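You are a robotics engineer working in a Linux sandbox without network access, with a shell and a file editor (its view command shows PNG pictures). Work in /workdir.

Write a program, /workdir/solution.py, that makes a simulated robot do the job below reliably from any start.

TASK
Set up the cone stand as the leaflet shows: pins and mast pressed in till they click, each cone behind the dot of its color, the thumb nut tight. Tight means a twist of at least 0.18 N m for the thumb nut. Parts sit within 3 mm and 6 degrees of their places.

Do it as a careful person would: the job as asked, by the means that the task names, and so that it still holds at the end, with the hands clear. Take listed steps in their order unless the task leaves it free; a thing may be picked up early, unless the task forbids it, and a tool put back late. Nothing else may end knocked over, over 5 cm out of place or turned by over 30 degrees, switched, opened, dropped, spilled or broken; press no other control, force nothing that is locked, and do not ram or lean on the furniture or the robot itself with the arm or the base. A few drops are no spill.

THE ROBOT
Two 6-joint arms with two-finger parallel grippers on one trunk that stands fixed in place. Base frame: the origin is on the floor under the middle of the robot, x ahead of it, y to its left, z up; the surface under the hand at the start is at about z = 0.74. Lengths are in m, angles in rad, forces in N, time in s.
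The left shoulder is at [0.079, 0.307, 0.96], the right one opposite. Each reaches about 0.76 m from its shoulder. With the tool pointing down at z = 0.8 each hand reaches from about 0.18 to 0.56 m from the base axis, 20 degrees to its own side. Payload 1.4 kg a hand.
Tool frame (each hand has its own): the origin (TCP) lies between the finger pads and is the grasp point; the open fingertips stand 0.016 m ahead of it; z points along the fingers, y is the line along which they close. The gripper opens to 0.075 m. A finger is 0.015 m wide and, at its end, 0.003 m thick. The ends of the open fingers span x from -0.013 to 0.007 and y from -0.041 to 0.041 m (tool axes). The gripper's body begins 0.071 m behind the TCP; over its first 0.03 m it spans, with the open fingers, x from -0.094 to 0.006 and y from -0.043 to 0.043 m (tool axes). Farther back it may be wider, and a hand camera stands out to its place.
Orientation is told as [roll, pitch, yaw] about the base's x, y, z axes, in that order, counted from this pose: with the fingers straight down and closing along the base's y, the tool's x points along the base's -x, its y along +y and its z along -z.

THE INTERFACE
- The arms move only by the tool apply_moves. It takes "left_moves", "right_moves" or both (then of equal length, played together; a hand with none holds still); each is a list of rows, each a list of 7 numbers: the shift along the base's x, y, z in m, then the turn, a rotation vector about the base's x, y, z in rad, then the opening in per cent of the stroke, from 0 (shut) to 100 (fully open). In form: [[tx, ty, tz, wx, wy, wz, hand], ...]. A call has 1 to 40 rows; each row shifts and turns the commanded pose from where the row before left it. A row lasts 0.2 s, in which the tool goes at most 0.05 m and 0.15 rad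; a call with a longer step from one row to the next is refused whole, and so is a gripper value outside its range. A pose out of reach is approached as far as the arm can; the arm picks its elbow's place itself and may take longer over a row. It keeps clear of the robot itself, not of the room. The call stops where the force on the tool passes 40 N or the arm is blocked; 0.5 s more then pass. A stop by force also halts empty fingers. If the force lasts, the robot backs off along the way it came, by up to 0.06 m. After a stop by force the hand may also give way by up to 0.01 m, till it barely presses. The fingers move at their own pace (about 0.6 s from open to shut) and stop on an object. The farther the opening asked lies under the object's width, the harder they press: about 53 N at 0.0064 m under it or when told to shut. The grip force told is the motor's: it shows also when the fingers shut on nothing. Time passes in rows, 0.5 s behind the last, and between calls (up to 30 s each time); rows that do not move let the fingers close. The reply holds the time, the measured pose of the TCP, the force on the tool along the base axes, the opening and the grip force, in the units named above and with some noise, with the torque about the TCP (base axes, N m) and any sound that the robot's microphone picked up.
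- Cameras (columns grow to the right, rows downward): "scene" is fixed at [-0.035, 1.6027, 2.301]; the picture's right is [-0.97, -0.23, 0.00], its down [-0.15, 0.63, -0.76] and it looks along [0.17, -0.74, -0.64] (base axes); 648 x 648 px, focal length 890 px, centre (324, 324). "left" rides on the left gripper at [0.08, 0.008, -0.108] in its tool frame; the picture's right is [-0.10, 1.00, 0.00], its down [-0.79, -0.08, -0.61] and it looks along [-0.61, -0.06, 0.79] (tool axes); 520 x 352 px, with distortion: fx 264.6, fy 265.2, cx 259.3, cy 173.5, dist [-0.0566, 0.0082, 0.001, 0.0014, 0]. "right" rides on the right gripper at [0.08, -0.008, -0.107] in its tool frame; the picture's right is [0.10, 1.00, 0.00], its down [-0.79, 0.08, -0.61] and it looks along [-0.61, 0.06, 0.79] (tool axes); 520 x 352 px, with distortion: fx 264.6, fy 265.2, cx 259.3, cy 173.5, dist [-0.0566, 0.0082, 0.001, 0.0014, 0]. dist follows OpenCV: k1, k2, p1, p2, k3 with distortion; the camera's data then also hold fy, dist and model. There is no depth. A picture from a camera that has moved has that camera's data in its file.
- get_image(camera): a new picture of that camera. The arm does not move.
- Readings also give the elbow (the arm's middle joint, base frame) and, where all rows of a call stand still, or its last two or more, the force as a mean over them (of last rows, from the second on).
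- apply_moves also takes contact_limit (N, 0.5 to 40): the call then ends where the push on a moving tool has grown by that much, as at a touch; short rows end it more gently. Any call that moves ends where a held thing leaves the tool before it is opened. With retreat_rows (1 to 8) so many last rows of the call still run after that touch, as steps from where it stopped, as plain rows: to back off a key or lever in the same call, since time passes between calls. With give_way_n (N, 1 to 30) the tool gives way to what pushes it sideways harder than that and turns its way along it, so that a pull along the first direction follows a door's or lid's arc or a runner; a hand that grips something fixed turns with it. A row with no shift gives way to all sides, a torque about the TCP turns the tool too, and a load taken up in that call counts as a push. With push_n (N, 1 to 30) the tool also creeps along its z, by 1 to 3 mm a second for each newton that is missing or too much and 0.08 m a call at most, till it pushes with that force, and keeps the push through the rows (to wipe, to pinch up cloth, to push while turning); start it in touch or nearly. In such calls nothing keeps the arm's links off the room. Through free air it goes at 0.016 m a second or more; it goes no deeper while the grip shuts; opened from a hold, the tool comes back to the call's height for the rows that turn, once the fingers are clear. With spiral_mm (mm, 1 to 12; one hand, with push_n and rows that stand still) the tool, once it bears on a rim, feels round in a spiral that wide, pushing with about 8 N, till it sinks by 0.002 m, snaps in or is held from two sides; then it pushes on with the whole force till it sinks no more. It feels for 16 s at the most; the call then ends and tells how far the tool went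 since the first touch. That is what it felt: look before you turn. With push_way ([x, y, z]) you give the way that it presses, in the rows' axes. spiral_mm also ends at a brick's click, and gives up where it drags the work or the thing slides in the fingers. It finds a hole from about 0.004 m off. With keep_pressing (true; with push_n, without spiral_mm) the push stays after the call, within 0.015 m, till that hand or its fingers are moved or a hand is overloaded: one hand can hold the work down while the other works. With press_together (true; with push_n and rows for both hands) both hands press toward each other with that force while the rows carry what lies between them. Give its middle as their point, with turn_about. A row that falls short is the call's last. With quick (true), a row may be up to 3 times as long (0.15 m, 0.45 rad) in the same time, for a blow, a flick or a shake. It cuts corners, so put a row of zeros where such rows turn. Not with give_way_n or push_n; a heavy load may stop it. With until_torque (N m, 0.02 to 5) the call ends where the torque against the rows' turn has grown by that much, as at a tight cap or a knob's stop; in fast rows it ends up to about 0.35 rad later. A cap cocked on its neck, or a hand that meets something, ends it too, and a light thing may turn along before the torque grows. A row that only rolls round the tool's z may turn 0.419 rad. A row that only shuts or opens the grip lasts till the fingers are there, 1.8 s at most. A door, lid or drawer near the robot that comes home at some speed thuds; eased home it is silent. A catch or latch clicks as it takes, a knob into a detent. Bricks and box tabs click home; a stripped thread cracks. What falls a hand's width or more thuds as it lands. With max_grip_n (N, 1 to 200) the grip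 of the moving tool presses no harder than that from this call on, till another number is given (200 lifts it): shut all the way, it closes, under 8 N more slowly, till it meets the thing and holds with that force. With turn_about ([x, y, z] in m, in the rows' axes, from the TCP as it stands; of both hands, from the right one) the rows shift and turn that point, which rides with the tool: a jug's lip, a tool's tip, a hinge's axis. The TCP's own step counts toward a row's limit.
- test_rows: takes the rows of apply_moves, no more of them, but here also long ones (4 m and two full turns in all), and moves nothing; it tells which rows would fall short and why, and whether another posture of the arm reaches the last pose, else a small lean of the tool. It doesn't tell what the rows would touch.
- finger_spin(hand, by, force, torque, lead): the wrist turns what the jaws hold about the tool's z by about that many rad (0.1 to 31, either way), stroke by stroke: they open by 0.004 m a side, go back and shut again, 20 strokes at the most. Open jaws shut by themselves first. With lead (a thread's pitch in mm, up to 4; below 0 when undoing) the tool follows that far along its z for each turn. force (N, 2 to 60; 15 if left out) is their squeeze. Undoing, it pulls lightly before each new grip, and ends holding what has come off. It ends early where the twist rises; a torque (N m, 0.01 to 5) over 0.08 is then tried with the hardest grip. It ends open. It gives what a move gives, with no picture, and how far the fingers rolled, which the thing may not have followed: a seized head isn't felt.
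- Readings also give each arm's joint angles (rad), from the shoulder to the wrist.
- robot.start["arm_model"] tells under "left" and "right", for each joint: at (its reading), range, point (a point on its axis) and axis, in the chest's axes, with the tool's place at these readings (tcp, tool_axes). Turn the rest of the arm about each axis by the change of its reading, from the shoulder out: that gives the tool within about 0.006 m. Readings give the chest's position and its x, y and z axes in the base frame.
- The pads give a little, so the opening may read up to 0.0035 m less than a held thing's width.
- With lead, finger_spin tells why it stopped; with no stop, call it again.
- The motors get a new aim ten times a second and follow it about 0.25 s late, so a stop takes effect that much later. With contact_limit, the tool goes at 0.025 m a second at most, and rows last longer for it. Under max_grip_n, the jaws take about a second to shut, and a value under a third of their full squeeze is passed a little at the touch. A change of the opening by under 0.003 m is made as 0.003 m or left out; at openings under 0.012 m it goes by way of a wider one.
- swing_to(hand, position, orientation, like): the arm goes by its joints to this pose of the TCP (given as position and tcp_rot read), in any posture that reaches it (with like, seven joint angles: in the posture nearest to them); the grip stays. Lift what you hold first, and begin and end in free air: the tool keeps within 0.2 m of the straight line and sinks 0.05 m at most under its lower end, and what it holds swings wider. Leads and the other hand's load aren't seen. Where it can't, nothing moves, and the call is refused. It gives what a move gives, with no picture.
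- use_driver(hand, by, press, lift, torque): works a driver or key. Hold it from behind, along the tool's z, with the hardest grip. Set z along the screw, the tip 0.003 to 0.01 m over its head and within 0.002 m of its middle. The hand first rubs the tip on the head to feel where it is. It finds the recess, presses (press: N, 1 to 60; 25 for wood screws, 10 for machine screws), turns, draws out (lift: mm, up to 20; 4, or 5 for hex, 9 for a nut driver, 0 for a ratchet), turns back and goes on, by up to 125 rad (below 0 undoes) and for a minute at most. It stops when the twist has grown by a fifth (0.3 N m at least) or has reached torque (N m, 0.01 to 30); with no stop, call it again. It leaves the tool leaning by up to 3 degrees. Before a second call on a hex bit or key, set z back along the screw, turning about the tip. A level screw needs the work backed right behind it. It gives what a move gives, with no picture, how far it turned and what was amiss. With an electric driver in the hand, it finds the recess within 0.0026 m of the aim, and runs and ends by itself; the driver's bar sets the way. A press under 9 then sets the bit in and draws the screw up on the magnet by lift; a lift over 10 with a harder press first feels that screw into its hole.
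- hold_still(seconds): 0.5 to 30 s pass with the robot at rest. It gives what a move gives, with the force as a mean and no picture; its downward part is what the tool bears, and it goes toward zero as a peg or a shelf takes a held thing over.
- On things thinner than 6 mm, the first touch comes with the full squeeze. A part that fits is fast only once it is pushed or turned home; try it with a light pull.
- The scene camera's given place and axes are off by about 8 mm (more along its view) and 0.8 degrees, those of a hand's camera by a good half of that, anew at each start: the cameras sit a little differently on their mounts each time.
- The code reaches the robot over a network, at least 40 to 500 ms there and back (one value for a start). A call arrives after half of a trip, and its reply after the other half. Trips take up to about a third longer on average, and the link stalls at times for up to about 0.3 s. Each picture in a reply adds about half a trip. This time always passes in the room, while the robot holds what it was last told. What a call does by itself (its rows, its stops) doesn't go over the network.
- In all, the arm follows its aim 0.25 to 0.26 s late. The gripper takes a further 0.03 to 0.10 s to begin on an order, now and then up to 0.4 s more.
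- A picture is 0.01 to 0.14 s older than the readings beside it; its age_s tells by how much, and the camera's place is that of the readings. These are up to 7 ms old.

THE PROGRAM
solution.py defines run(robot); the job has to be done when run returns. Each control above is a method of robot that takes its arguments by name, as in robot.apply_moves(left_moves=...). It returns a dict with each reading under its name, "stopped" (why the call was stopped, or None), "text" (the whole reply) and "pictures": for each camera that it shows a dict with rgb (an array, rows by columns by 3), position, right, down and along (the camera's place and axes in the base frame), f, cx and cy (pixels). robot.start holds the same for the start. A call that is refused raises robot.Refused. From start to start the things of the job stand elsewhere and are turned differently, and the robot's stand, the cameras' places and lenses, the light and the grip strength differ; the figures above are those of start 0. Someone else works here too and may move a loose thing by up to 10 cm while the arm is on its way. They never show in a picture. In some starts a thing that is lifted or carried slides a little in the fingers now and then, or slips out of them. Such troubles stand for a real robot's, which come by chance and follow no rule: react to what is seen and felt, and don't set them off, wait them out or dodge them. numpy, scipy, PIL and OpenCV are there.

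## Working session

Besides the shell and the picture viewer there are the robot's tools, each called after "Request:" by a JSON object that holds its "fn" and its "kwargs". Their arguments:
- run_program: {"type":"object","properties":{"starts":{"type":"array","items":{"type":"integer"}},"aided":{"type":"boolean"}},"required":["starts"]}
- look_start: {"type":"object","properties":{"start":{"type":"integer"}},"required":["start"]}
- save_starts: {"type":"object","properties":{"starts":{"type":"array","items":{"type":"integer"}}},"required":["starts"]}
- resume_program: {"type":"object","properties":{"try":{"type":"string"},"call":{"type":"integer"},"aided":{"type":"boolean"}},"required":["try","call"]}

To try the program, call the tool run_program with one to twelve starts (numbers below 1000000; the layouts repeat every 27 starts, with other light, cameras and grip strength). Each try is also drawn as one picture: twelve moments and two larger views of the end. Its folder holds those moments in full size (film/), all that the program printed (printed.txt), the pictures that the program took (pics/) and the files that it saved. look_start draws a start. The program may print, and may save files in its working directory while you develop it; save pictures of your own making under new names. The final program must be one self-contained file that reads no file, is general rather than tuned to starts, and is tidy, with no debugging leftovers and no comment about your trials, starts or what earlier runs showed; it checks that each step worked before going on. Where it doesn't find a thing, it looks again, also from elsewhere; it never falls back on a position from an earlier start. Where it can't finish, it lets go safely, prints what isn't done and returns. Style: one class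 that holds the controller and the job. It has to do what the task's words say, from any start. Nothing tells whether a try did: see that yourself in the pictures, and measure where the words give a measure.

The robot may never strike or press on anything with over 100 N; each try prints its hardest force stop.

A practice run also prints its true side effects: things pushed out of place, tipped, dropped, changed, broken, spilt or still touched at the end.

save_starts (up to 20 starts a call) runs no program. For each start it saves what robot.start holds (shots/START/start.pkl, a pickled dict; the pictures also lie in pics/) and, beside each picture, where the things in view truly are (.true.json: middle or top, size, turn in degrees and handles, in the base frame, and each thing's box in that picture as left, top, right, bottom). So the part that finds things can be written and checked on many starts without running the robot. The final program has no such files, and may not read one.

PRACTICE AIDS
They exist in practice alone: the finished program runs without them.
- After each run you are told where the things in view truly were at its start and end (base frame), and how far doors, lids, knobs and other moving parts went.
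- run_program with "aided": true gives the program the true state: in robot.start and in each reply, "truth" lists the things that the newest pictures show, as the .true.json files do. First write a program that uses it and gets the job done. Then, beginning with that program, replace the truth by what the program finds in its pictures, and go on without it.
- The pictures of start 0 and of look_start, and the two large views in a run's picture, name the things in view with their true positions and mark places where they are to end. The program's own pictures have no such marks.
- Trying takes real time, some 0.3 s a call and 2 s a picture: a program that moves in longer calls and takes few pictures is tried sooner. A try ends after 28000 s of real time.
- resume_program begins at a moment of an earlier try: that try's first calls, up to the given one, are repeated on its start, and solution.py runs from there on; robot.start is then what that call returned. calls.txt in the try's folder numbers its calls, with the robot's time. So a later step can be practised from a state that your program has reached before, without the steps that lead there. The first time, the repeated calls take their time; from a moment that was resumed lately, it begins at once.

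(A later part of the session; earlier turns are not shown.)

```bash
cd /workdir; ls; wc -l src/*; cat mk.sh
```

```text
cal.pkl
cam.py
dump.py
dump.txt
dump2.py
e1.py
e2.py
edge0.py
kin.py
kin0.py
lib.py
mk.sh
mont.py
pics
runs
shots
solution.py
src
start0
t1.py
t2.py
t3.py
t4.py
t5.py
t6.py
t7.py
t8.py
v
xlib.py
  221 src/a_geo.py
  290 src/b_vis.py
  300 src/d_ctl.py
  811 total
runs/004_start6,11/log.pkl: finger pics (tag finger) + calibration poses (tag cal). Base is loose & may be moved by 'someone' early (start 11: +55mm).
Joints: backlash-like deadband mrad ~[5,14,11,11,9,8]; decaying dither (8 rows, 1.5x) gives ~0.7mm. Real time ~0.7 s per sim s, 2 starts ran in parallel.
'arm would meet the other arm' also cuts a call short (cmd pose then = where it got to).
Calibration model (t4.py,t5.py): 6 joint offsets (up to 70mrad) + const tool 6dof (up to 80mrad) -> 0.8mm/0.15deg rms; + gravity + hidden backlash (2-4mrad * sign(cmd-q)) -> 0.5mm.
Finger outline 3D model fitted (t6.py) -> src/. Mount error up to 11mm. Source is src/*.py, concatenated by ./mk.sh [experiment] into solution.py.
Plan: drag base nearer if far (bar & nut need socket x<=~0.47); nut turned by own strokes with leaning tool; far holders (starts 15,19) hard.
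#!/bin/bash
cd /workdir; cat src/[a-z]_*.py "$@" > solution.py; python3 -m py_compile solution.py
```

```bash
cd /workdir; cat src/a_geo.py
```

```text
"""Sets up the cone stand: pins, holders, cones, mast, guide bar and thumb nut.

The arms' readings are off by millimetres and degrees, so the hand cameras do the measuring.
Each camera is first tied to its fingers, then both arms are calibrated on the stand's base, and
every part is found by fitting its outline to the edges in a picture.  Poses are 4 x 4 matrices.
"""
import math
from types import SimpleNamespace as Record

import cv2
import numpy as np
from scipy.spatial.transform import Rotation

MM = 0.001
DEG = math.pi / 180
UP = np.array([0.0, 0.0, 1.0])
TABLE = 0.74

# ------------------------------------------------------------------------------------ poses


def turn(vector):
    """Rotation matrix of a rotation vector."""
    return cv2.Rodrigues(np.asarray(vector, float))[0]


def turn_of(matrix):
    """Rotation vector of a rotation matrix."""
    return Rotation.from_matrix(matrix[:3, :3]).as_rotvec()


def pose(position=(0, 0, 0), rotation=np.eye(3)):
    result = np.eye(4)
    result[:3, :3], result[:3, 3] = rotation, position
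    return result


def shift(x=0.0, y=0.0, z=0.0):
    return pose((x, y, z))


def spin(angle):
    return pose(rotation=turn(UP * angle))


def nudge(step):
    """Pose of a six-vector: a shift and a rotation vector."""
    return pose(step[:3], turn(step[3:]))


def gap(start, end):
    """The six-vector that leads from one pose to another, in the first one's axes."""
    between = inverse(start) @ end
    return np.r_[between[:3, 3], turn_of(between)]


def inverse(frame):
    return pose(-frame[:3, 3] @ frame[:3, :3], frame[:3, :3].T)


def carry(frame, points):
    return np.asarray(points) @ frame[:3, :3].T + frame[:3, 3]


def place_of(frame):
    return frame[:3, 3]


def heading(frame):
    return math.atan2(frame[1, 0], frame[0, 0])


def tilt_of(frame):
    return math.acos(min(1.0, frame[2, 2]))


def wrap(angle, period=2 * math.pi):
    return (angle + period / 2) % period - period / 2


def norm(vectors):
    return np.linalg.norm(vectors, axis=-1)


def unit(vectors):
    return vectors / (norm(vectors)[..., None] + 1e-12)


def skew(v):
    return np.array([[0, -v[2], v[1]], [v[2], 0, -v[0]], [-v[1], v[0], 0]])


def transport(frame):
    """Matrix that turns a six-vector in a frame's axes into one in its parent's axes."""
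    rotation = frame[:3, :3]
    return np.block([[rotation, skew(frame[:3, 3]) @ rotation], [np.zeros((3, 3)), rotation]])


def spread(*sigmas):
    return np.diag(np.square(sigmas))


FINGERS_DOWN = np.diag([-1.0, 1.0, -1.0])


def hand_pose(position, yaw, lean):
    """Tool pose that faces along yaw, with the fingers leaning forward from straight down."""
    return pose(position, turn(UP * yaw) @ turn([0, -lean, 0]) @ FINGERS_DOWN)


# -------------------------------------------------------------------------------------- arm

SHOULDER_OUT, UPPER_ARM, FOREARM, WRIST = 0.02, 0.264, (0.245, 0.06), 0.074
WRIST_TO_TOOL = np.array([0.044, 0.0, 0.1663])
TOOL_AXES = np.array([[0, 0, 1.0], [0, 1, 0], [-1, 0, 0]])
JOINT_LOW = np.array([-2.0, -1.535, 0.035, -1.535, 0.035, -2.059])
JOINT_HIGH = np.array([2.0, 2.059, 3.054, 1.535, 3.106, 2.059])
JOINT_SLACK = np.array([5, 14, 11, 11, 9, 8]) * 1e-3   # lag of each joint through friction
ARM_ERRORS = np.r_[[0.03] * 6, [0.002] * 3, [0.004] * 3, [0.04] * 3]


def shoulder(side):
    """Where the first joint's axis is; side is 1 for the right arm and -1 for the left."""
    return np.array([0.06, -0.3 * side, 0.96])


def forward(side, q):
    """Tool pose, joint places and joint axes for six joint angles."""
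    first = turn((0, 0, side * q[0]))
    upper = first @ turn((0, q[1], 0))
    fore = upper @ turn((0, q[2] - math.pi / 2, 0))
    wrist = fore @ turn((0, q[3], 0))
    swung = wrist @ turn((0, 0, side * (math.pi / 2 - q[4])))
    tool = swung @ turn((side * q[5], 0, 0)) @ TOOL_AXES
    places = np.cumsum([shoulder(side), SHOULDER_OUT * first[:, 0], UPPER_ARM * upper[:, 2],
                        fore @ (FOREARM[0], 0, FOREARM[1]), WRIST * wrist[:, 0], 0 * UP], axis=0)
    axes = np.array([side * UP, *[first[:, 1]] * 3, -side * wrist[:, 2], side * swung[:, 0]])
    return pose(places[5] + tool @ WRIST_TO_TOOL, tool), places, axes


def backward(side, tool):
    """Joint angles for a tool pose, or None if it is too far."""
    wrist = carry(tool, -WRIST_TO_TOOL) - shoulder(side)
    swing = math.atan2(wrist[1], wrist[0])
    m = turn((0, 0, -swing)) @ tool[:3, :3] @ TOOL_AXES.T
    pitch = math.atan2(-m[2, 0], m[0, 0])
    out = math.hypot(wrist[0], wrist[1]) - SHOULDER_OUT - WRIST * math.cos(pitch)
    up = wrist[2] + WRIST * math.sin(pitch)
    fore = math.hypot(*FOREARM)
    cosine = (out * out + up * up - UPPER_ARM ** 2 - fore ** 2) / (2 * UPPER_ARM * fore)
    if abs(cosine) > 1:
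        return None
    bend = math.acos(cosine)
    q2 = math.atan2(out, up) - math.atan2(fore * math.sin(bend), UPPER_ARM + fore * cosine)
    q3 = bend + math.atan2(FOREARM[1], FOREARM[0])
    return np.array([side * swing, q2, q3, pitch - q2 - q3 + math.pi / 2,
                     math.pi / 2 - side * math.asin(max(-1.0, min(1.0, m[1, 0]))),
                     side * math.atan2(-m[1, 2], m[1, 1])])


def joint_room(q):
    """How far the joints are from their ends and the elbow from being stretched."""
    if q is None:
        return -1.0
    return min((q - JOINT_LOW).min(), (JOINT_HIGH - q).min(), (q[2] - 0.4) / 3)


def weight_torques(q):
    """Rough torque of the arm's own weight on the shoulder, elbow and wrist."""
    fore = q[1] + q[2] - math.pi / 2
    wrist = 1.6 * math.cos(fore + q[3])
    elbow = wrist + 4.5 * math.cos(fore - 0.24)
    return np.array([elbow + 7.6 * math.sin(q[1]), elbow, wrist])


def joint_errors(errors, q):
    """True minus read joint angles.  errors: six offsets, three sags, the tool's six-vector."""
    return errors[:6] + np.r_[0, errors[6:9] * weight_torques(q), 0, 0]


def true_tool(side, errors, q):
    return forward(side, q + joint_errors(errors, q))[0] @ nudge(errors[9:])


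def read_joints(side, errors, tool):
    """The joint readings at which the tool truly has this pose, or None."""
    true = backward(side, tool @ inverse(nudge(errors[9:])))
    if true is None:
        return None
    return true - joint_errors(errors, true - errors[:6])


# -------------------------------------------------------------------------------- clearance

def hand_balls(opening):
    """Balls (x, y, z, radius) in the tool frame that fill the fingers, gripper and camera."""
    finger = [(4, 1.5, 13, 3), (-4, 1.5, 13, 3), (3, 3, 0, 4), (-12, 3, 0, 4), (2, 5, -15, 6),
              (-25, 5, -15, 6), (-2, 9, -35, 10), (-22, 9, -35, 10), (-40, 7, -35, 8),
              (-6, 14, -58, 15), (-32, 14, -58, 15), (-58, 12, -58, 14)]
    balls = [(x, s * (y + opening / MM / 2), z, r) for x, y, z, r in finger for s in (-1, 1)]
    balls += [(x, y, -85, 20) for x in (-12, -44, -76) for y in (-28, 0, 28)]
    balls += [(-44, 0, -125, 35), (-44, 0, -165, 38), (-95, 0, -165, 35)]
    balls += [(x, 0, -118, 9) for x in (0, 20, 40, 60)] + [(88, 0, -118, 19)]
    return np.array(balls) * MM


def block(frame, half_x, half_y, radius, low, high):
    """An upright obstacle with a rounded rectangle as its footprint."""
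    return [*frame[:2, 3], heading(frame), half_x, half_y, radius, low, high]


def clearance(balls, blocks):
    """Least distance from any of the balls to any of the blocks."""
    x, y, yaw, half_x, half_y, radius, low, high = np.asarray(blocks).T
    dx, dy, z = balls[:, :1] - x, balls[:, 1:2] - y, balls[:, 2:3]
    along = np.maximum(abs(dx * np.cos(yaw) + dy * np.sin(yaw)) - half_x, 0)
    across = np.maximum(abs(dy * np.cos(yaw) - dx * np.sin(yaw)) - half_y, 0)
    beside, above = np.hypot(along, across) - radius, np.maximum(low - z, z - high)
    outside = np.hypot(np.maximum(beside, 0), np.maximum(above, 0))
    return (outside + np.minimum(np.maximum(beside, above), 0) - balls[:, 3:]).min()
```

```bash
cd /workdir; cat src/b_vis.py
```

```text
# --------------------------------------------------------------------------------- pictures

def make_shot(picture, camera):
    """A picture with its lens, the camera's pose and the layers that the edge search uses."""
    rgb = np.ascontiguousarray(picture['rgb'])
    smooth = cv2.GaussianBlur(rgb.astype(np.float32), (0, 0), 0.8)
    logs = cv2.GaussianBlur(np.log(smooth + 15), (0, 0), 1.0)
    return Record(rgb=rgb, smooth=smooth, camera=camera, hidden=np.zeros(rgb.shape[:2], np.uint8),
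                  slope_u=cv2.Sobel(logs, -1, 1, 0) / 8, slope_v=cv2.Sobel(logs, -1, 0, 1) / 8,
                  focal=np.array([picture['f'], picture.get('fy', picture['f'])]),
                  centre=np.array([picture['cx'], picture['cy']]),
                  lens=np.array(picture.get('dist', np.zeros(5)), float))


def project(shot, points):
    """Pixels of points; those far outside the view all land outside the picture."""
    local = carry(inverse(shot.camera), points)
    flat = np.clip(local[..., :2] / np.maximum(local[..., 2:], 1e-3), -1.6, 1.6)
    x, y = flat[..., 0], flat[..., 1]
    k1, k2, p1, p2, k3 = shot.lens
    r = x * x + y * y
    gain = 1 + r * (k1 + r * (k2 + r * k3))
    bent = np.stack([x * gain + 2 * p1 * x * y + p2 * (r + 2 * x * x),
                     y * gain + 2 * p2 * x * y + p1 * (r + 2 * y * y)], -1)
    return bent * shot.focal + shot.centre


def rays(shot, pixels):
    matrix = np.array([[shot.focal[0], 0, shot.centre[0]], [0, shot.focal[1], shot.centre[1]],
                       [0, 0, 1]])
    flat = cv2.undistortPoints(np.reshape(pixels, (-1, 1, 2)).astype(float), matrix, shot.lens)
    return np.c_[flat[:, 0], np.ones(len(flat))] @ shot.camera[:3, :3].T


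def on_level(shot, pixels, height):
    """Where the rays of pixels meet a level plane."""
    way, eye = rays(shot, pixels), place_of(shot.camera)
    return eye + way * (height - eye[2]) / np.minimum(way[:, 2:], -1e-3)


def sample(layer, pixels):
    grid = np.float32(pixels).reshape(-1, pixels.shape[-2], 2)
    values = cv2.remap(layer, grid, None, cv2.INTER_LINEAR)
    return values.reshape(pixels.shape[:-1] + layer.shape[2:])


def in_view(shot, pixels, hidden=None):
    hidden = shot.hidden if hidden is None else hidden
    size = np.array(hidden.shape[::-1])
    index = np.clip(np.round(pixels), 0, size - 1).astype(int)
    inside = ((pixels > 3) & (pixels < size - 4)).all(-1)
    return inside & (hidden[index[..., 1], index[..., 0]] == 0)


def cover(mask, shot, points, border=2):
    """Marks the convex hull of points in a mask."""
    hull = cv2.convexHull(np.int32(np.round(project(shot, points))))
    cv2.fillConvexPoly(mask, hull, 1)
    cv2.polylines(mask, [hull], True, 1, 2 * border + 1)


# An outline is an array of rows (point, tangent, shade).  Seen from the camera, it runs
# counterclockwise round what it bounds; shade is 1 where that is darker than its surround,
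# -1 where it is lighter and 0 where it may be either.

def line(start, end, count, shade=0):
    start, end = np.array(start, float), np.array(end, float)
    steps = (np.arange(count)[:, None] + 1) / (count + 1)
    return np.c_[start + steps * (end - start), np.tile([*unit(end - start), shade], (count, 1))]


def arc(centre, radius, count, shade=0, middle=0.0, half=math.pi):
    angles = middle + half * (2 * np.arange(count) + 1 - count) / count
    out = np.c_[np.cos(angles), np.sin(angles), np.zeros(count)]
    return np.c_[centre + radius * out, np.cross(UP, out), np.full(count, shade)]


def frame_lines(centre, half_x, half_y, counts, shade=0):
    corners = centre + np.array([[1, -1, 0], [1, 1, 0], [-1, 1, 0], [-1, -1, 0]]) * (half_x, half_y, 0)
    return np.vstack([line(corners[i], corners[(i + 1) % 4], counts[i % 2], shade) for i in range(4)])


def trace(shot, frame, outline):
    """Points, pixels, outward normals and shades of an outline at a pose."""
    rows = outline(carry(inverse(frame), place_of(shot.camera)))
    points = carry(frame, rows[:, :3])
    pixels = project(shot, points)
    along = unit(project(shot, points + 1e-4 * rows[:, 3:6] @ frame[:3, :3].T) - pixels)
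    return points, pixels, np.c_[-along[:, 1], along[:, 0]], rows[:, 6]


def edge_strength(shot, pixels, normals, shades):
    """0 to 1: how clearly an edge of the right direction and shade lies at each pixel."""
    du, dv = sample(shot.slope_u, pixels), sample(shot.slope_v, pixels)
    across = du * normals[:, :1] + dv * normals[:, 1:]
    along = dv * normals[:, :1] - du * normals[:, 1:]
    right_way = across.sum(-1) * shades >= 0
    return np.clip((norm(across) - 0.7 * norm(along)) * right_way / 0.08, 0, 1)


def best_shift(shot, frame, outline, offsets, hidden=None):
    """The pose, among those shifted by the offsets, whose outline lies best on edges."""
    points, _, normals, shades = trace(shot, frame, outline)
    pixels = project(shot, points + offsets[:, None])
    seen = in_view(shot, pixels, hidden)
    scores = (edge_strength(shot, pixels, normals, shades) * seen).sum(1)
    scores = scores / (0.7 * seen.sum(1) + 0.3 * seen.sum(1).max() + 1)
    return pose(offsets[scores.argmax()]) @ frame, scores.max()


def grid(step, *reaches):
    axes = [np.arange(-round(reach / step), round(reach / step) + 1) * step for reach in reaches]
    return np.stack(np.meshgrid(*axes), -1).reshape(-1, len(reaches))


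def find_edges(shot, pixels, normals, shades, reach):
    """Offset along each normal of the strongest edge within reach, and its contrast."""
    steps = np.arange(-reach - 1, reach + 1.01, 0.5)
    profile = sample(shot.smooth, pixels[:, None] + steps[:, None] * normals[:, None])
    rise = profile[:, 2:] - profile[:, :-2]
    height = norm(rise) * (rise.sum(-1) * shades[:, None] >= 0)
    steps = steps[1:-1]
    peak = (height[:, 1:-1] >= height[:, :-2]) & (height[:, 1:-1] >= height[:, 2:])
    best = (peak * height[:, 1:-1] / (1 + (steps[1:-1] / reach) ** 2)).argmax(1)
    rows = np.arange(len(pixels))
    before, top, after = height[rows, best], height[rows, best + 1], height[rows, best + 2]
    offsets = steps[best + 1] + 0.25 * (before - after) / np.minimum(before - 2 * top + after, -1e-6)
    found = peak[rows, best]
    return np.where(found, offsets, 0), found * top / (profile[rows, best + 2].mean(-1) + 15)


def fit_outline(shots, outline, start, prior, doubt, reaches=(4, 3, 2, 2)):
    """Moves a pose till its outline lies on the edges in the (shot, hidden mask) pairs.

    prior and doubt are what was known before: a pose and a covariance in that pose's axes.
    Returns the pose, its covariance, and the number and the share of points that found an edge.
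    """
    frame, known = start, np.linalg.inv(doubt)
    for reach in reaches:
        marks = []
        for shot, hidden in shots:
            points, pixels, normals, shades = trace(shot, frame, outline)
            offsets, contrast = find_edges(shot, pixels, normals, shades, reach)
            seen = in_view(shot, pixels, hidden)
            marks.append((shot, carry(inverse(frame), points)[seen], normals[seen],
                          (pixels + offsets[:, None] * normals)[seen], contrast[seen]))

        def misses(at):
            return np.concatenate([((project(shot, carry(at, local)) - goal) * normals).sum(1)
                                   for shot, local, normals, goal, _ in marks])

        trust = np.clip((np.concatenate([mark[4] for mark in marks]) - 0.03) / 0.12, 0, 1)
        for _ in range(3):
            miss = misses(frame)
            slopes = np.array([misses(frame @ nudge(1e-5 * axis)) - miss for axis in np.eye(6)]) / 1e-5
            weights = trust / (1 + (3 * miss / reach) ** 2) ** 2 / 0.6 ** 2
            information = known + (slopes * weights) @ slopes.T
            pull = (slopes * weights) @ miss + known @ gap(prior, frame)
            frame = frame @ nudge(-np.linalg.solve(information, pull))
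    hits = int(((abs(misses(frame)) < 0.8) & (trust > 0.15)).sum())
    return Record(frame=frame, doubt=np.linalg.inv(information), hits=hits,
                  share=hits / max(len(trust), 1))


# ---------------------------------------------------------------------------------- gripper

# The open fingers' outline as the left camera sees it (mm, tool frame); the right is its mirror.
FINGER_CORNERS = np.array([
    (7.5, -66.3, -63.7), (7.0, -45.0, -11.6), (7.0, -40.2, 15.8), (6.0, -37.9, 16.3),
    (-6.0, -37.4, 15.0), (-60.5, -39.7, -52.4), (-67.2, 41.2, -46.7), (-6.0, 37.4, 14.3),
    (5.6, 37.9, 16.9), (6.9, 40.2, 16.1), (7.2, 45.0, -11.9), (7.2, 62.4, -53.4),
    (8.5, 2.8, -64.3), (7.9, 27.5, -63.9)]) * MM
FINGER_EDGES = [(0, 1, 10), (1, 2, 6), (2, 3, 2), (3, 4, 3), (4, 5, 14), (6, 7, 14), (7, 8, 3),
                (8, 9, 2), (9, 10, 6), (10, 11, 10), (12, 13, 6)]
STROKE = 0.075


def finger_outline(side):
    corners = FINGER_CORNERS * (1, -side, 1)
    rows = np.vstack([line(corners[a], corners[b], count, 1) for a, b, count in FINGER_EDGES])
    rows[:, 3:6] *= side
    return lambda eye: rows


def gripper_pieces(opening):
    """Corners of convex pieces that together fill the gripper, in the tool frame."""
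    tip = [(7, 0, 16.5), (7, 3, 16.5), (-6, 0, 15.5), (-6, 3, 15.5)]
    knee = [(7.5, 0, -12), (7.5, 8, -12), (-30, 0, -12), (-30, 5, -12)]
    root = [(8, 2, -53), (8, 28, -53), (8, 2, -75), (8, 30, -75), (-75, 2, -60), (-75, 30, -75)]
    pieces = [(np.array(piece) * MM + (0, opening / 2, 0)) * (1, s, 1)
              for piece in (tip + knee, knee + root) for s in (-1, 1)]
    wide = max(0.05, opening / 2 + 0.03)
    return pieces + [np.array([(x, y, z) for x in (0.009, -0.09) for y in (-wide, wide)
                               for z in (-0.062, -0.1)])]


# ------------------------------------------------------------------------------------- base
# Its frame lies on the table under its middle; x points away from the row of dots.

BASE_HALF = (0.066, 0.146)
BASE_TOP, SOCKET_TOP = 0.021, 0.045
SLOTS = np.array([1.5, 0.5, -0.5, -1.5]) * 0.072
HOLES = np.array([(-0.016, y, BASE_TOP) for y in SLOTS])
DOTS = np.array([(-0.056, y, BASE_TOP) for y in SLOTS])
SOCKET = np.array([0.043, 0.0, SOCKET_TOP])
BASE_EDGES = np.vstack([arc(hole, 4 * MM, 16, 1) for hole in HOLES]
                       + [arc(dot, 5.9 * MM, 20, 1) for dot in DOTS]
                       + [frame_lines(SOCKET, 6.3 * MM, 6.3 * MM, (5, 5), 1),
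                          frame_lines(SOCKET, 14.9 * MM, 14.9 * MM, (6, 6)),
                          frame_lines(UP * BASE_TOP, *BASE_HALF, (30, 14))])
# Colours as shares of red, green and blue against the base's cream.
COLOURS = {'yellow': (0.50, 0.38, 0.12), 'green': (0.23, 0.47, 0.30),
           'red': (0.62, 0.17, 0.21), 'blue': (0.16, 0.29, 0.55), 'dark': (0.35, 0.33, 0.32)}


def base_outline(eye):
    return BASE_EDGES


def base_marks(shot):
    """Small spots on a light ground: their pixels, places and colour names."""
    low = shot.smooth.min(2)
    marks = []
    for size in (15, 41):
        kernel = cv2.getStructuringElement(cv2.MORPH_RECT, (size, size))
        ground = cv2.morphologyEx(shot.smooth, cv2.MORPH_CLOSE, kernel)
        spots = np.uint8((low < 0.68 * ground.min(2)) & (shot.hidden == 0))
        count, labels, stats, middles = cv2.connectedComponentsWithStats(spots)
        for index in range(1, count):
            left, top, width, height, area = stats[index]
            if area < 6 or max(width, height) > 1.3 * size or area < 0.5 * width * height:
                continue
            place = on_level(shot, middles[index], TABLE + BASE_TOP)[0]
            depth = carry(inverse(shot.camera), place)[2]
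            if not 4 * MM < max(width, height) * depth / shot.focal[0] < 22 * MM:
                continue
            u, v = np.round(middles[index]).astype(int)
            tint = (shot.smooth[v, u] + 3) / (ground[v, u] + 3)
            name = min(COLOURS, key=lambda key: norm(tint / tint.sum() - COLOURS[key]))
            if all(norm(mark.pixel - middles[index]) > 3 for mark in marks):
                marks.append(Record(pixel=middles[index], place=place, colour=name))
    return marks


def find_base(shot, colours=None):
    """The base's rough pose and its dots' colours from left to right, or None.

    With the colours known, two dots are enough; without them all four have to show.
    """
    marks = base_marks(shot)
    dots = [mark for mark in marks if mark.colour != 'dark']
    if len(dots) < 2:
        return None
    places = np.array([complex(*mark.place[:2]) for mark in marks])
    model = np.array([complex(*point[:2]) for point in (*DOTS, *HOLES)])
    best = None
    for one in dots:
        for other in dots:
            slots = (0, 3) if colours is None else [colours.index(m.colour) for m in (one, other)]
            if slots[0] >= slots[1]:
                continue
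            start, end = complex(*one.place[:2]), complex(*other.place[:2])
            factor = (end - start) / (model[slots[1]] - model[slots[0]])
            if not 0.8 < abs(factor) < 1.25 or abs(np.angle(factor)) > 60 * DEG:
                continue
            apart = abs((start + factor * (model - model[slots[0]]))[:, None] - places)
            match = [marks[row.argmin()] if row.min() < 8 * MM else None for row in apart]
            names = [mark and mark.colour for mark in match[:4]]
            if colours is None and set(names) != set(COLOURS) - {'dark'}:
                continue
            names = colours or names
            pairs = [(point, mark.pixel) for point, mark, name
                     in zip((*DOTS, *HOLES), match, names + ['dark'] * 4) if mark and mark.colour == name]
            if best is None or len(pairs) > len(best[0]):
                middle = start - factor * model[slots[0]]
                best = pairs, shift(middle.real, middle.imag, TABLE) @ spin(np.angle(factor)), names
    if best is None:
        return None
    pairs, start, names = best
    points, pixels = map(np.array, zip(*pairs))
    frame, known = start, np.linalg.inv(spread(0.05, 0.05, 0.01, 0.04, 0.04, 0.3))
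    for _ in range(6):
        miss = (project(shot, carry(frame, points)) - pixels).ravel()
        slopes = np.array([(project(shot, carry(frame @ nudge(1e-5 * axis), points)) - pixels).ravel()
                           - miss for axis in np.eye(6)]) / 1e-5
        frame = frame @ nudge(-np.linalg.solve(known + slopes @ slopes.T,
                                               slopes @ miss + known @ gap(start, frame)))
    return Record(frame=frame, colours=names, marks=len(pairs))
```

```bash
cd /workdir; cat src/d_ctl.py
```

```text
# ------------------------------------------------------------------------------- controller

TRUNK = [block(shift(0.015), 0.115, 0.38, 0.0, 0.80, 0.905), block(shift(-0.04), 0, 0, 0.07, 0.9, 1.6)]
ROW_SHIFT, ROW_TURN = 0.04, 0.13
DITHER = JOINT_SLACK * (1, 1, -1, 1, 1, 1)


class ConeStand:
    """Controls both arms and puts the stand together.  A step that fails raises RuntimeError."""

    def __init__(self, robot):
        self.robot = robot
        self.state = np.zeros(33)     # the errors of both arms, then the base's x, y and yaw
        self.doubt = spread(*ARM_ERRORS, *ARM_ERRORS, 1, 1, 1)
        self.hands = [Record(name=name, side=side, span=slice(15 * k, 15 * k + 15), order=100.0,
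                             load=None, mount=None, grip_limit=None)
                      for k, (name, side) in enumerate((('left', -1), ('right', 1)))]
        self.take_readings(robot.start)
        for hand in self.hands:
            hand.aim = hand.read
            hand.mount = inverse(hand.read) @ self.given_camera(robot.start['pictures'][hand.name])
        self.colours = None           # of the base's dots from left to right, once it is found
        self.parts = []
        self.fixtures = []

    # ---- readings and commands

    def take_readings(self, reply):
        for hand in self.hands:
            rotation = Rotation.from_euler('xyz', reply[hand.name + '_tcp_rot']).as_matrix()
            hand.read = pose(reply[hand.name + '_position'], rotation @ FINGERS_DOWN)
            hand.q = np.delete(reply[hand.name + '_joint angles'], 2)
            hand.opening = reply[hand.name + '_opening']
            hand.force = np.array(reply[hand.name + '_ft_force'])
            hand.torque = np.array(reply[hand.name + '_ft_torque'])

    @staticmethod
    def given_camera(picture):
        axes = np.c_[picture['right'], picture['down'], picture['along']]
        return pose(picture['position'], Rotation.from_matrix(axes).as_matrix())

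    @property
    def base(self):
        return shift(*self.state[30:32], TABLE) @ spin(self.state[32])

    def other(self, hand):
        return self.hands[hand is self.hands[0]]

    def tool(self, hand, q=None):
        """The tool's true pose, now or at given joint readings."""
        return true_tool(hand.side, self.state[hand.span], hand.q if q is None else q)

    def joints(self, hand, tool):
        return read_joints(hand.side, self.state[hand.span], tool)

    def joints_for(self, hand, tool):
        q = self.joints(hand, tool)
        if joint_room(q) < 0:
            raise RuntimeError(f'a pose is out of the {hand.name} arm\'s reach')
        return q

    def send(self, hand, path, orders=None, **options):
        """Commands one row for each set of joint angles, and returns the last reply."""
        for first in range(0, len(path), 40):
            rows, aim = [], hand.aim
            for k, q in enumerate(path[first:first + 40], first):
                goal = forward(hand.side, q)[0]
                hand.order = hand.order if orders is None else orders[k]
                rows.append([*(place_of(goal) - place_of(aim)).tolist(),
                             *turn_of(goal @ inverse(aim)).tolist(), float(hand.order)])
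                aim = goal
            reply = self.apply(hand, rows, aim, **options)
            if reply['stopped'] or reply['short']:
                break
        return reply

    def apply(self, hand, rows, aim, **options):
        """Plays rows.  After a stop or a push the robot's aim is taken to be where the tool is."""
        reply = dict(self.robot.apply_moves(**{hand.name + '_moves': rows}, **options))
        self.take_readings(reply)
        reply['short'] = 'out of reach' in reply['text']
        hand.aim = hand.read if reply['stopped'] or reply['short'] or 'push_n' in options else aim
        return reply

    def stay(self, hand, rows=1, **options):
        return self.apply(hand, [[0.0] * 6 + [float(hand.order)]] * rows, hand.aim, **options)

    def open_to(self, hand, width):
        hand.order = 100 * min(1.0, width / STROKE)
        self.stay(hand)

    def shut(self, hand, force):
        hand.order = 0.0
        self.stay(hand, 3, max_grip_n=force)

    def aimed_joints(self, hand):
        q = backward(hand.side, hand.aim)
        return hand.q if q is None else q

    def leg(self, hand, start, end, pace=1.0):
        """Joint angles, one set a row, along a straight line in joint space."""
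        frames = [forward(hand.side, q)[0] for q in np.linspace(start, end, 9)]
        steps = np.array([gap(a, b) for a, b in zip(frames, frames[1:])])
        rows = 8 * max(norm(steps[:, :3]).max() / ROW_SHIFT, norm(steps[:, 3:]).max() / ROW_TURN)
        return list(np.linspace(start, end, int(rows / pace) + 2)[1:])

    @staticmethod
    def dither(q):
        """A fading shake of the command, which frees the joints from their friction."""
        return [q + DITHER * size * (-1) ** k for k, size in enumerate(np.linspace(1.7, 0.5, 10))] + [q]

    def run_path(self, hand, path, settle=False):
        reply = self.send(hand, path + (self.dither(path[-1]) if settle else []))
        if reply['stopped'] or reply['short']:
            raise RuntimeError(f'the {hand.name} arm was stopped: {reply["stopped"] or "out of reach"}')
        if settle:
            offset = gap(hand.aim, hand.read)
            hand.aim = hand.aim @ nudge(offset * (0.8 if norm(offset[:3]) > 2 * MM else 0.4))

    def straight(self, hand, start, end, step):
        """Joint angles along a straight line of the tool, led ahead by the joints' lag."""
        move, twist = place_of(end) - place_of(start), turn_of(end @ inverse(start))
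        count = int(max(norm(move) / step, norm(twist) / (3 * step))) + 1
        path = np.array([self.joints_for(hand, pose(place_of(start) + share * move,
                                                    turn(share * twist) @ start[:3, :3]))
                         for share in np.linspace(0, 1, count + 1)])
        lead = JOINT_SLACK * np.clip((path[1:] - path[0]) / 0.004, -1, 1)
        return list(path[1:] + 0.85 * lead), path[-1]

    def slide(self, hand, goal, step=0.01, settle=False, start=None):
        """Moves the tool straight to a pose in free air."""
        path, end = self.straight(hand, self.tool(hand) if start is None else start, goal, step)
        self.run_path(hand, path + [end] * settle, settle)

    def adjust(self, hand, goal):
        """Brings the tool exactly to a pose close by."""
        self.run_path(hand, self.leg(hand, self.aimed_joints(hand), self.joints_for(hand, goal), 0.4), True)

    # ---- paths

    def obstacles(self, hand=None, without=()):
        blocks = TRUNK + [block(shift(0.6), 0.45, 1.2, 0.0, 0.6, TABLE)] + self.fixtures
        if self.colours:
            blocks += [block(self.base, *BASE_HALF, 0.0, TABLE, TABLE + BASE_TOP),
                       block(self.base @ pose(SOCKET), 0.015, 0.015, 0.0, TABLE, TABLE + SOCKET_TOP)]
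        for part in self.parts:
            if part.frame is not None and part.holder is None and not any(part is p for p in without):
                blocks += part_blocks(part)
        if hand is not None:
            other = self.other(hand)
            blocks += [block(shift(x, y), 0, 0, radius + 0.01, z - radius, z + radius)
                       for x, y, z, radius in self.balls(other, other.q)[::3]]
        return np.array(blocks)

    def balls(self, hand, q, opening=None, load=True):
        """Balls that fill the hand, its load and the forearm."""
        errors = self.state[hand.span]
        flange, places, _ = forward(hand.side, q + joint_errors(errors, q))
        own = hand_balls(hand.opening if opening is None else opening)
        if load and hand.load is not None:
            held = part_balls(hand.load)
            own = np.vstack([own, np.c_[carry(hand.load.grip, held[:, :3]), held[:, 3]]])
        arm = np.c_[np.linspace(places[2], places[3], 5), np.full(5, 0.045)]
        return np.vstack([np.c_[carry(flange @ nudge(errors[9:]), own[:, :3]), own[:, 3]], arm])

    def route(self, hand, goal):
        """Joint-space corners of a path that keeps clear of all known things."""
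        start, blocks = self.aimed_joints(hand), self.obstacles(hand)
        ends = [(self.balls(hand, q), clearance(self.balls(hand, q), blocks)) for q in (start, goal)]

        def travelled(a, b):
            return norm(a[:, :3] - b[:, :3]).max()

        def clear(a, b):
            count = int(travelled(self.balls(hand, a), self.balls(hand, b)) / 0.015) + 2
            for share in sorted(np.linspace(0, 1, count), key=lambda s: abs(s - 0.5)):
                balls = self.balls(hand, a + share * (b - a))
                need = min(0.025, *[room - 0.002 + 0.1 * travelled(balls, end) for end, room in ends])
                if clearance(balls, blocks) < need:
                    return False
            return True

        def ways_out(q):
            tool = self.tool(hand, q)
            outward = unit((place_of(tool) - shoulder(hand.side)) * (1, 1, 0))
            corners = [self.joints(hand, pose(place_of(tool) + up * UP - back * outward,
                                              turn(lean * np.cross(outward, UP)) @ tool[:3, :3]))
                       for up in (0.04, 0.09, 0.15, 0.22) for back in (-0.06, 0.0, 0.05, 0.12)
                       for lean in (0.0, 0.4)]
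            return [q] + [c for c in corners if joint_room(c) > 0.03 and clear(q, c)]

        if clear(start, goal):
            return [goal]
        pairs = [(a, b) for ups in [ways_out(goal)] for a in ways_out(start) for b in ups]
        for a, b in sorted(pairs, key=lambda p: norm(p[0] - start) + norm(p[1] - p[0]) + norm(goal - p[1])):
            if clear(a, b):
                return [q for q in (a, b) if q is not start and q is not goal] + [goal]
        raise RuntimeError(f'no clear path for the {hand.name} arm')

    def travel(self, hand, goal, settle=False):
        corners = [self.aimed_joints(hand)] + self.route(hand, self.joints_for(hand, goal))
        path = []
        for a, b in zip(corners, corners[1:]):
            path += self.leg(hand, a, b, 0.8 if hand.load else 1.0) + [b]
        self.run_path(hand, path, settle)

    def park(self, hand):
        rest = hand_pose((0.24, -0.45 * hand.side, 1.03), -0.6 * hand.side, 20 * DEG)
        if norm(place_of(self.tool(hand)) - place_of(rest)) > 0.04:
            self.travel(hand, rest)

    # ---- cameras and calibration

    def look(self, hand):
        """A picture of a hand's camera, with the gripper marked as hiding what is behind it."""
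        picture = self.robot.get_image(camera=hand.name)['pictures'][hand.name]
        shot = make_shot(picture, self.tool(hand) @ hand.mount)
        shot.hand, shot.q, shot.opening = hand, hand.q, hand.opening
        self.mark_gripper(shot)
        return shot

    def mark_gripper(self, shot):
        shot.camera = self.tool(shot.hand, shot.q) @ shot.hand.mount
        shot.hidden[:] = 0
        for piece in gripper_pieces(shot.opening):
            cover(shot.hidden, shot, carry(self.tool(shot.hand, shot.q), piece))

    def tie_camera(self, shot):
        """Finds the open fingers in a picture and so the camera's place on the hand."""
        hand, outline = shot.hand, finger_outline(shot.hand.side)
        nothing = np.zeros_like(shot.hidden)
        start, _ = best_shift(shot, self.tool(hand, shot.q), outline, grid(MM, 0.015, 0.015, 0.015), nothing)
        fit = fit_outline([(shot, nothing)], outline, start, start, spread(*[0.005] * 3, *[0.006] * 3))
        if fit.share < 0.7:
            return False
        hand.mount = inverse(fit.frame) @ shot.camera
        self.mark_gripper(shot)
        return True

    def masked(self, shot, subject=None):
        """The shot's mask with all known parts added that may hide the subject (None: the base)."""
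        hidden, eye = shot.hidden.copy(), place_of(shot.camera)
        for part in self.parts:
            if part.frame is None or part is subject:
                continue
            frame = self.tool(part.holder) @ part.grip if part.holder else part.frame
            corners = carry(frame, part_hull(part))
            nearer = subject is None or part.holder or (
                not subject.holder and norm(corners - eye).min() < norm(place_of(subject.frame) - eye)
                and norm(place_of(frame)[:2] - eye[:2]) < norm(place_of(subject.frame)[:2] - eye[:2]))
            if nearer and carry(inverse(shot.camera), corners)[:, 2].min() > 0.01:
                cover(hidden, shot, corners, 3)
        return hidden

    def see_base(self, shot):
        """The base's pose as this picture shows it, or None.  It also improves the calibration."""
        views, fit = [(shot, self.masked(shot))], None
        if self.colours:
            start, _ = best_shift(shot, self.base, base_outline, grid(MM, 0.008, 0.008, 0), views[0][1])
            fit = fit_outline(views, base_outline, start, start, spread(0.004, 0.004, 0.002, 0.006, 0.006, 0.02))
        if fit is None or fit.share < 0.75 or fit.hits < 60:
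            found = find_base(shot, self.colours)
            if found is None:
                return None
            if self.colours is None:
                self.state[30:] = *found.frame[:2, 3], heading(found.frame)
            fit = fit_outline(views, base_outline, found.frame, found.frame, spread(*[0.008] * 3, *[0.03] * 3))
            if fit.share < 0.65 or fit.hits < 60:
                return None
            self.colours = found.colours
        seen = inverse(shot.camera) @ fit.frame
        self.learn(shot, seen, fit.doubt)
        self.mark_gripper(shot)
        return shot.camera @ seen

    def learn(self, shot, seen, noise):
        """Kalman update of the arm's errors and the base's place from one sight of the base."""
        hand = shot.hand

        def miss(state):
            camera = true_tool(hand.side, state[hand.span], shot.q) @ hand.mount
            return gap(seen, inverse(camera) @ shift(*state[30:32], TABLE) @ spin(state[32]))

        lever = transport(inverse(hand.mount @ seen))
        noise = 3 * noise + lever @ spread(*[0.7 * MM] * 3, *[0.003] * 3) @ lever.T
        for drift in (0.1 * MM, 0.05):
            doubt = self.doubt + spread(*[0] * 30, drift, drift, 5 * drift)
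            state = self.state
            for _ in range(3):
                off = miss(state)
                slopes = np.array([miss(state + 1e-5 * axis) - off for axis in np.eye(33)]).T / 1e-5
                surprise = off + slopes @ (self.state - state)
                weight = np.linalg.inv(slopes @ doubt @ slopes.T + noise)
                gain = doubt @ slopes.T @ weight
                state = self.state - gain @ surprise
            if surprise @ weight @ surprise < 25:
                self.state, self.doubt = state, doubt - gain @ slopes @ doubt
                return
```

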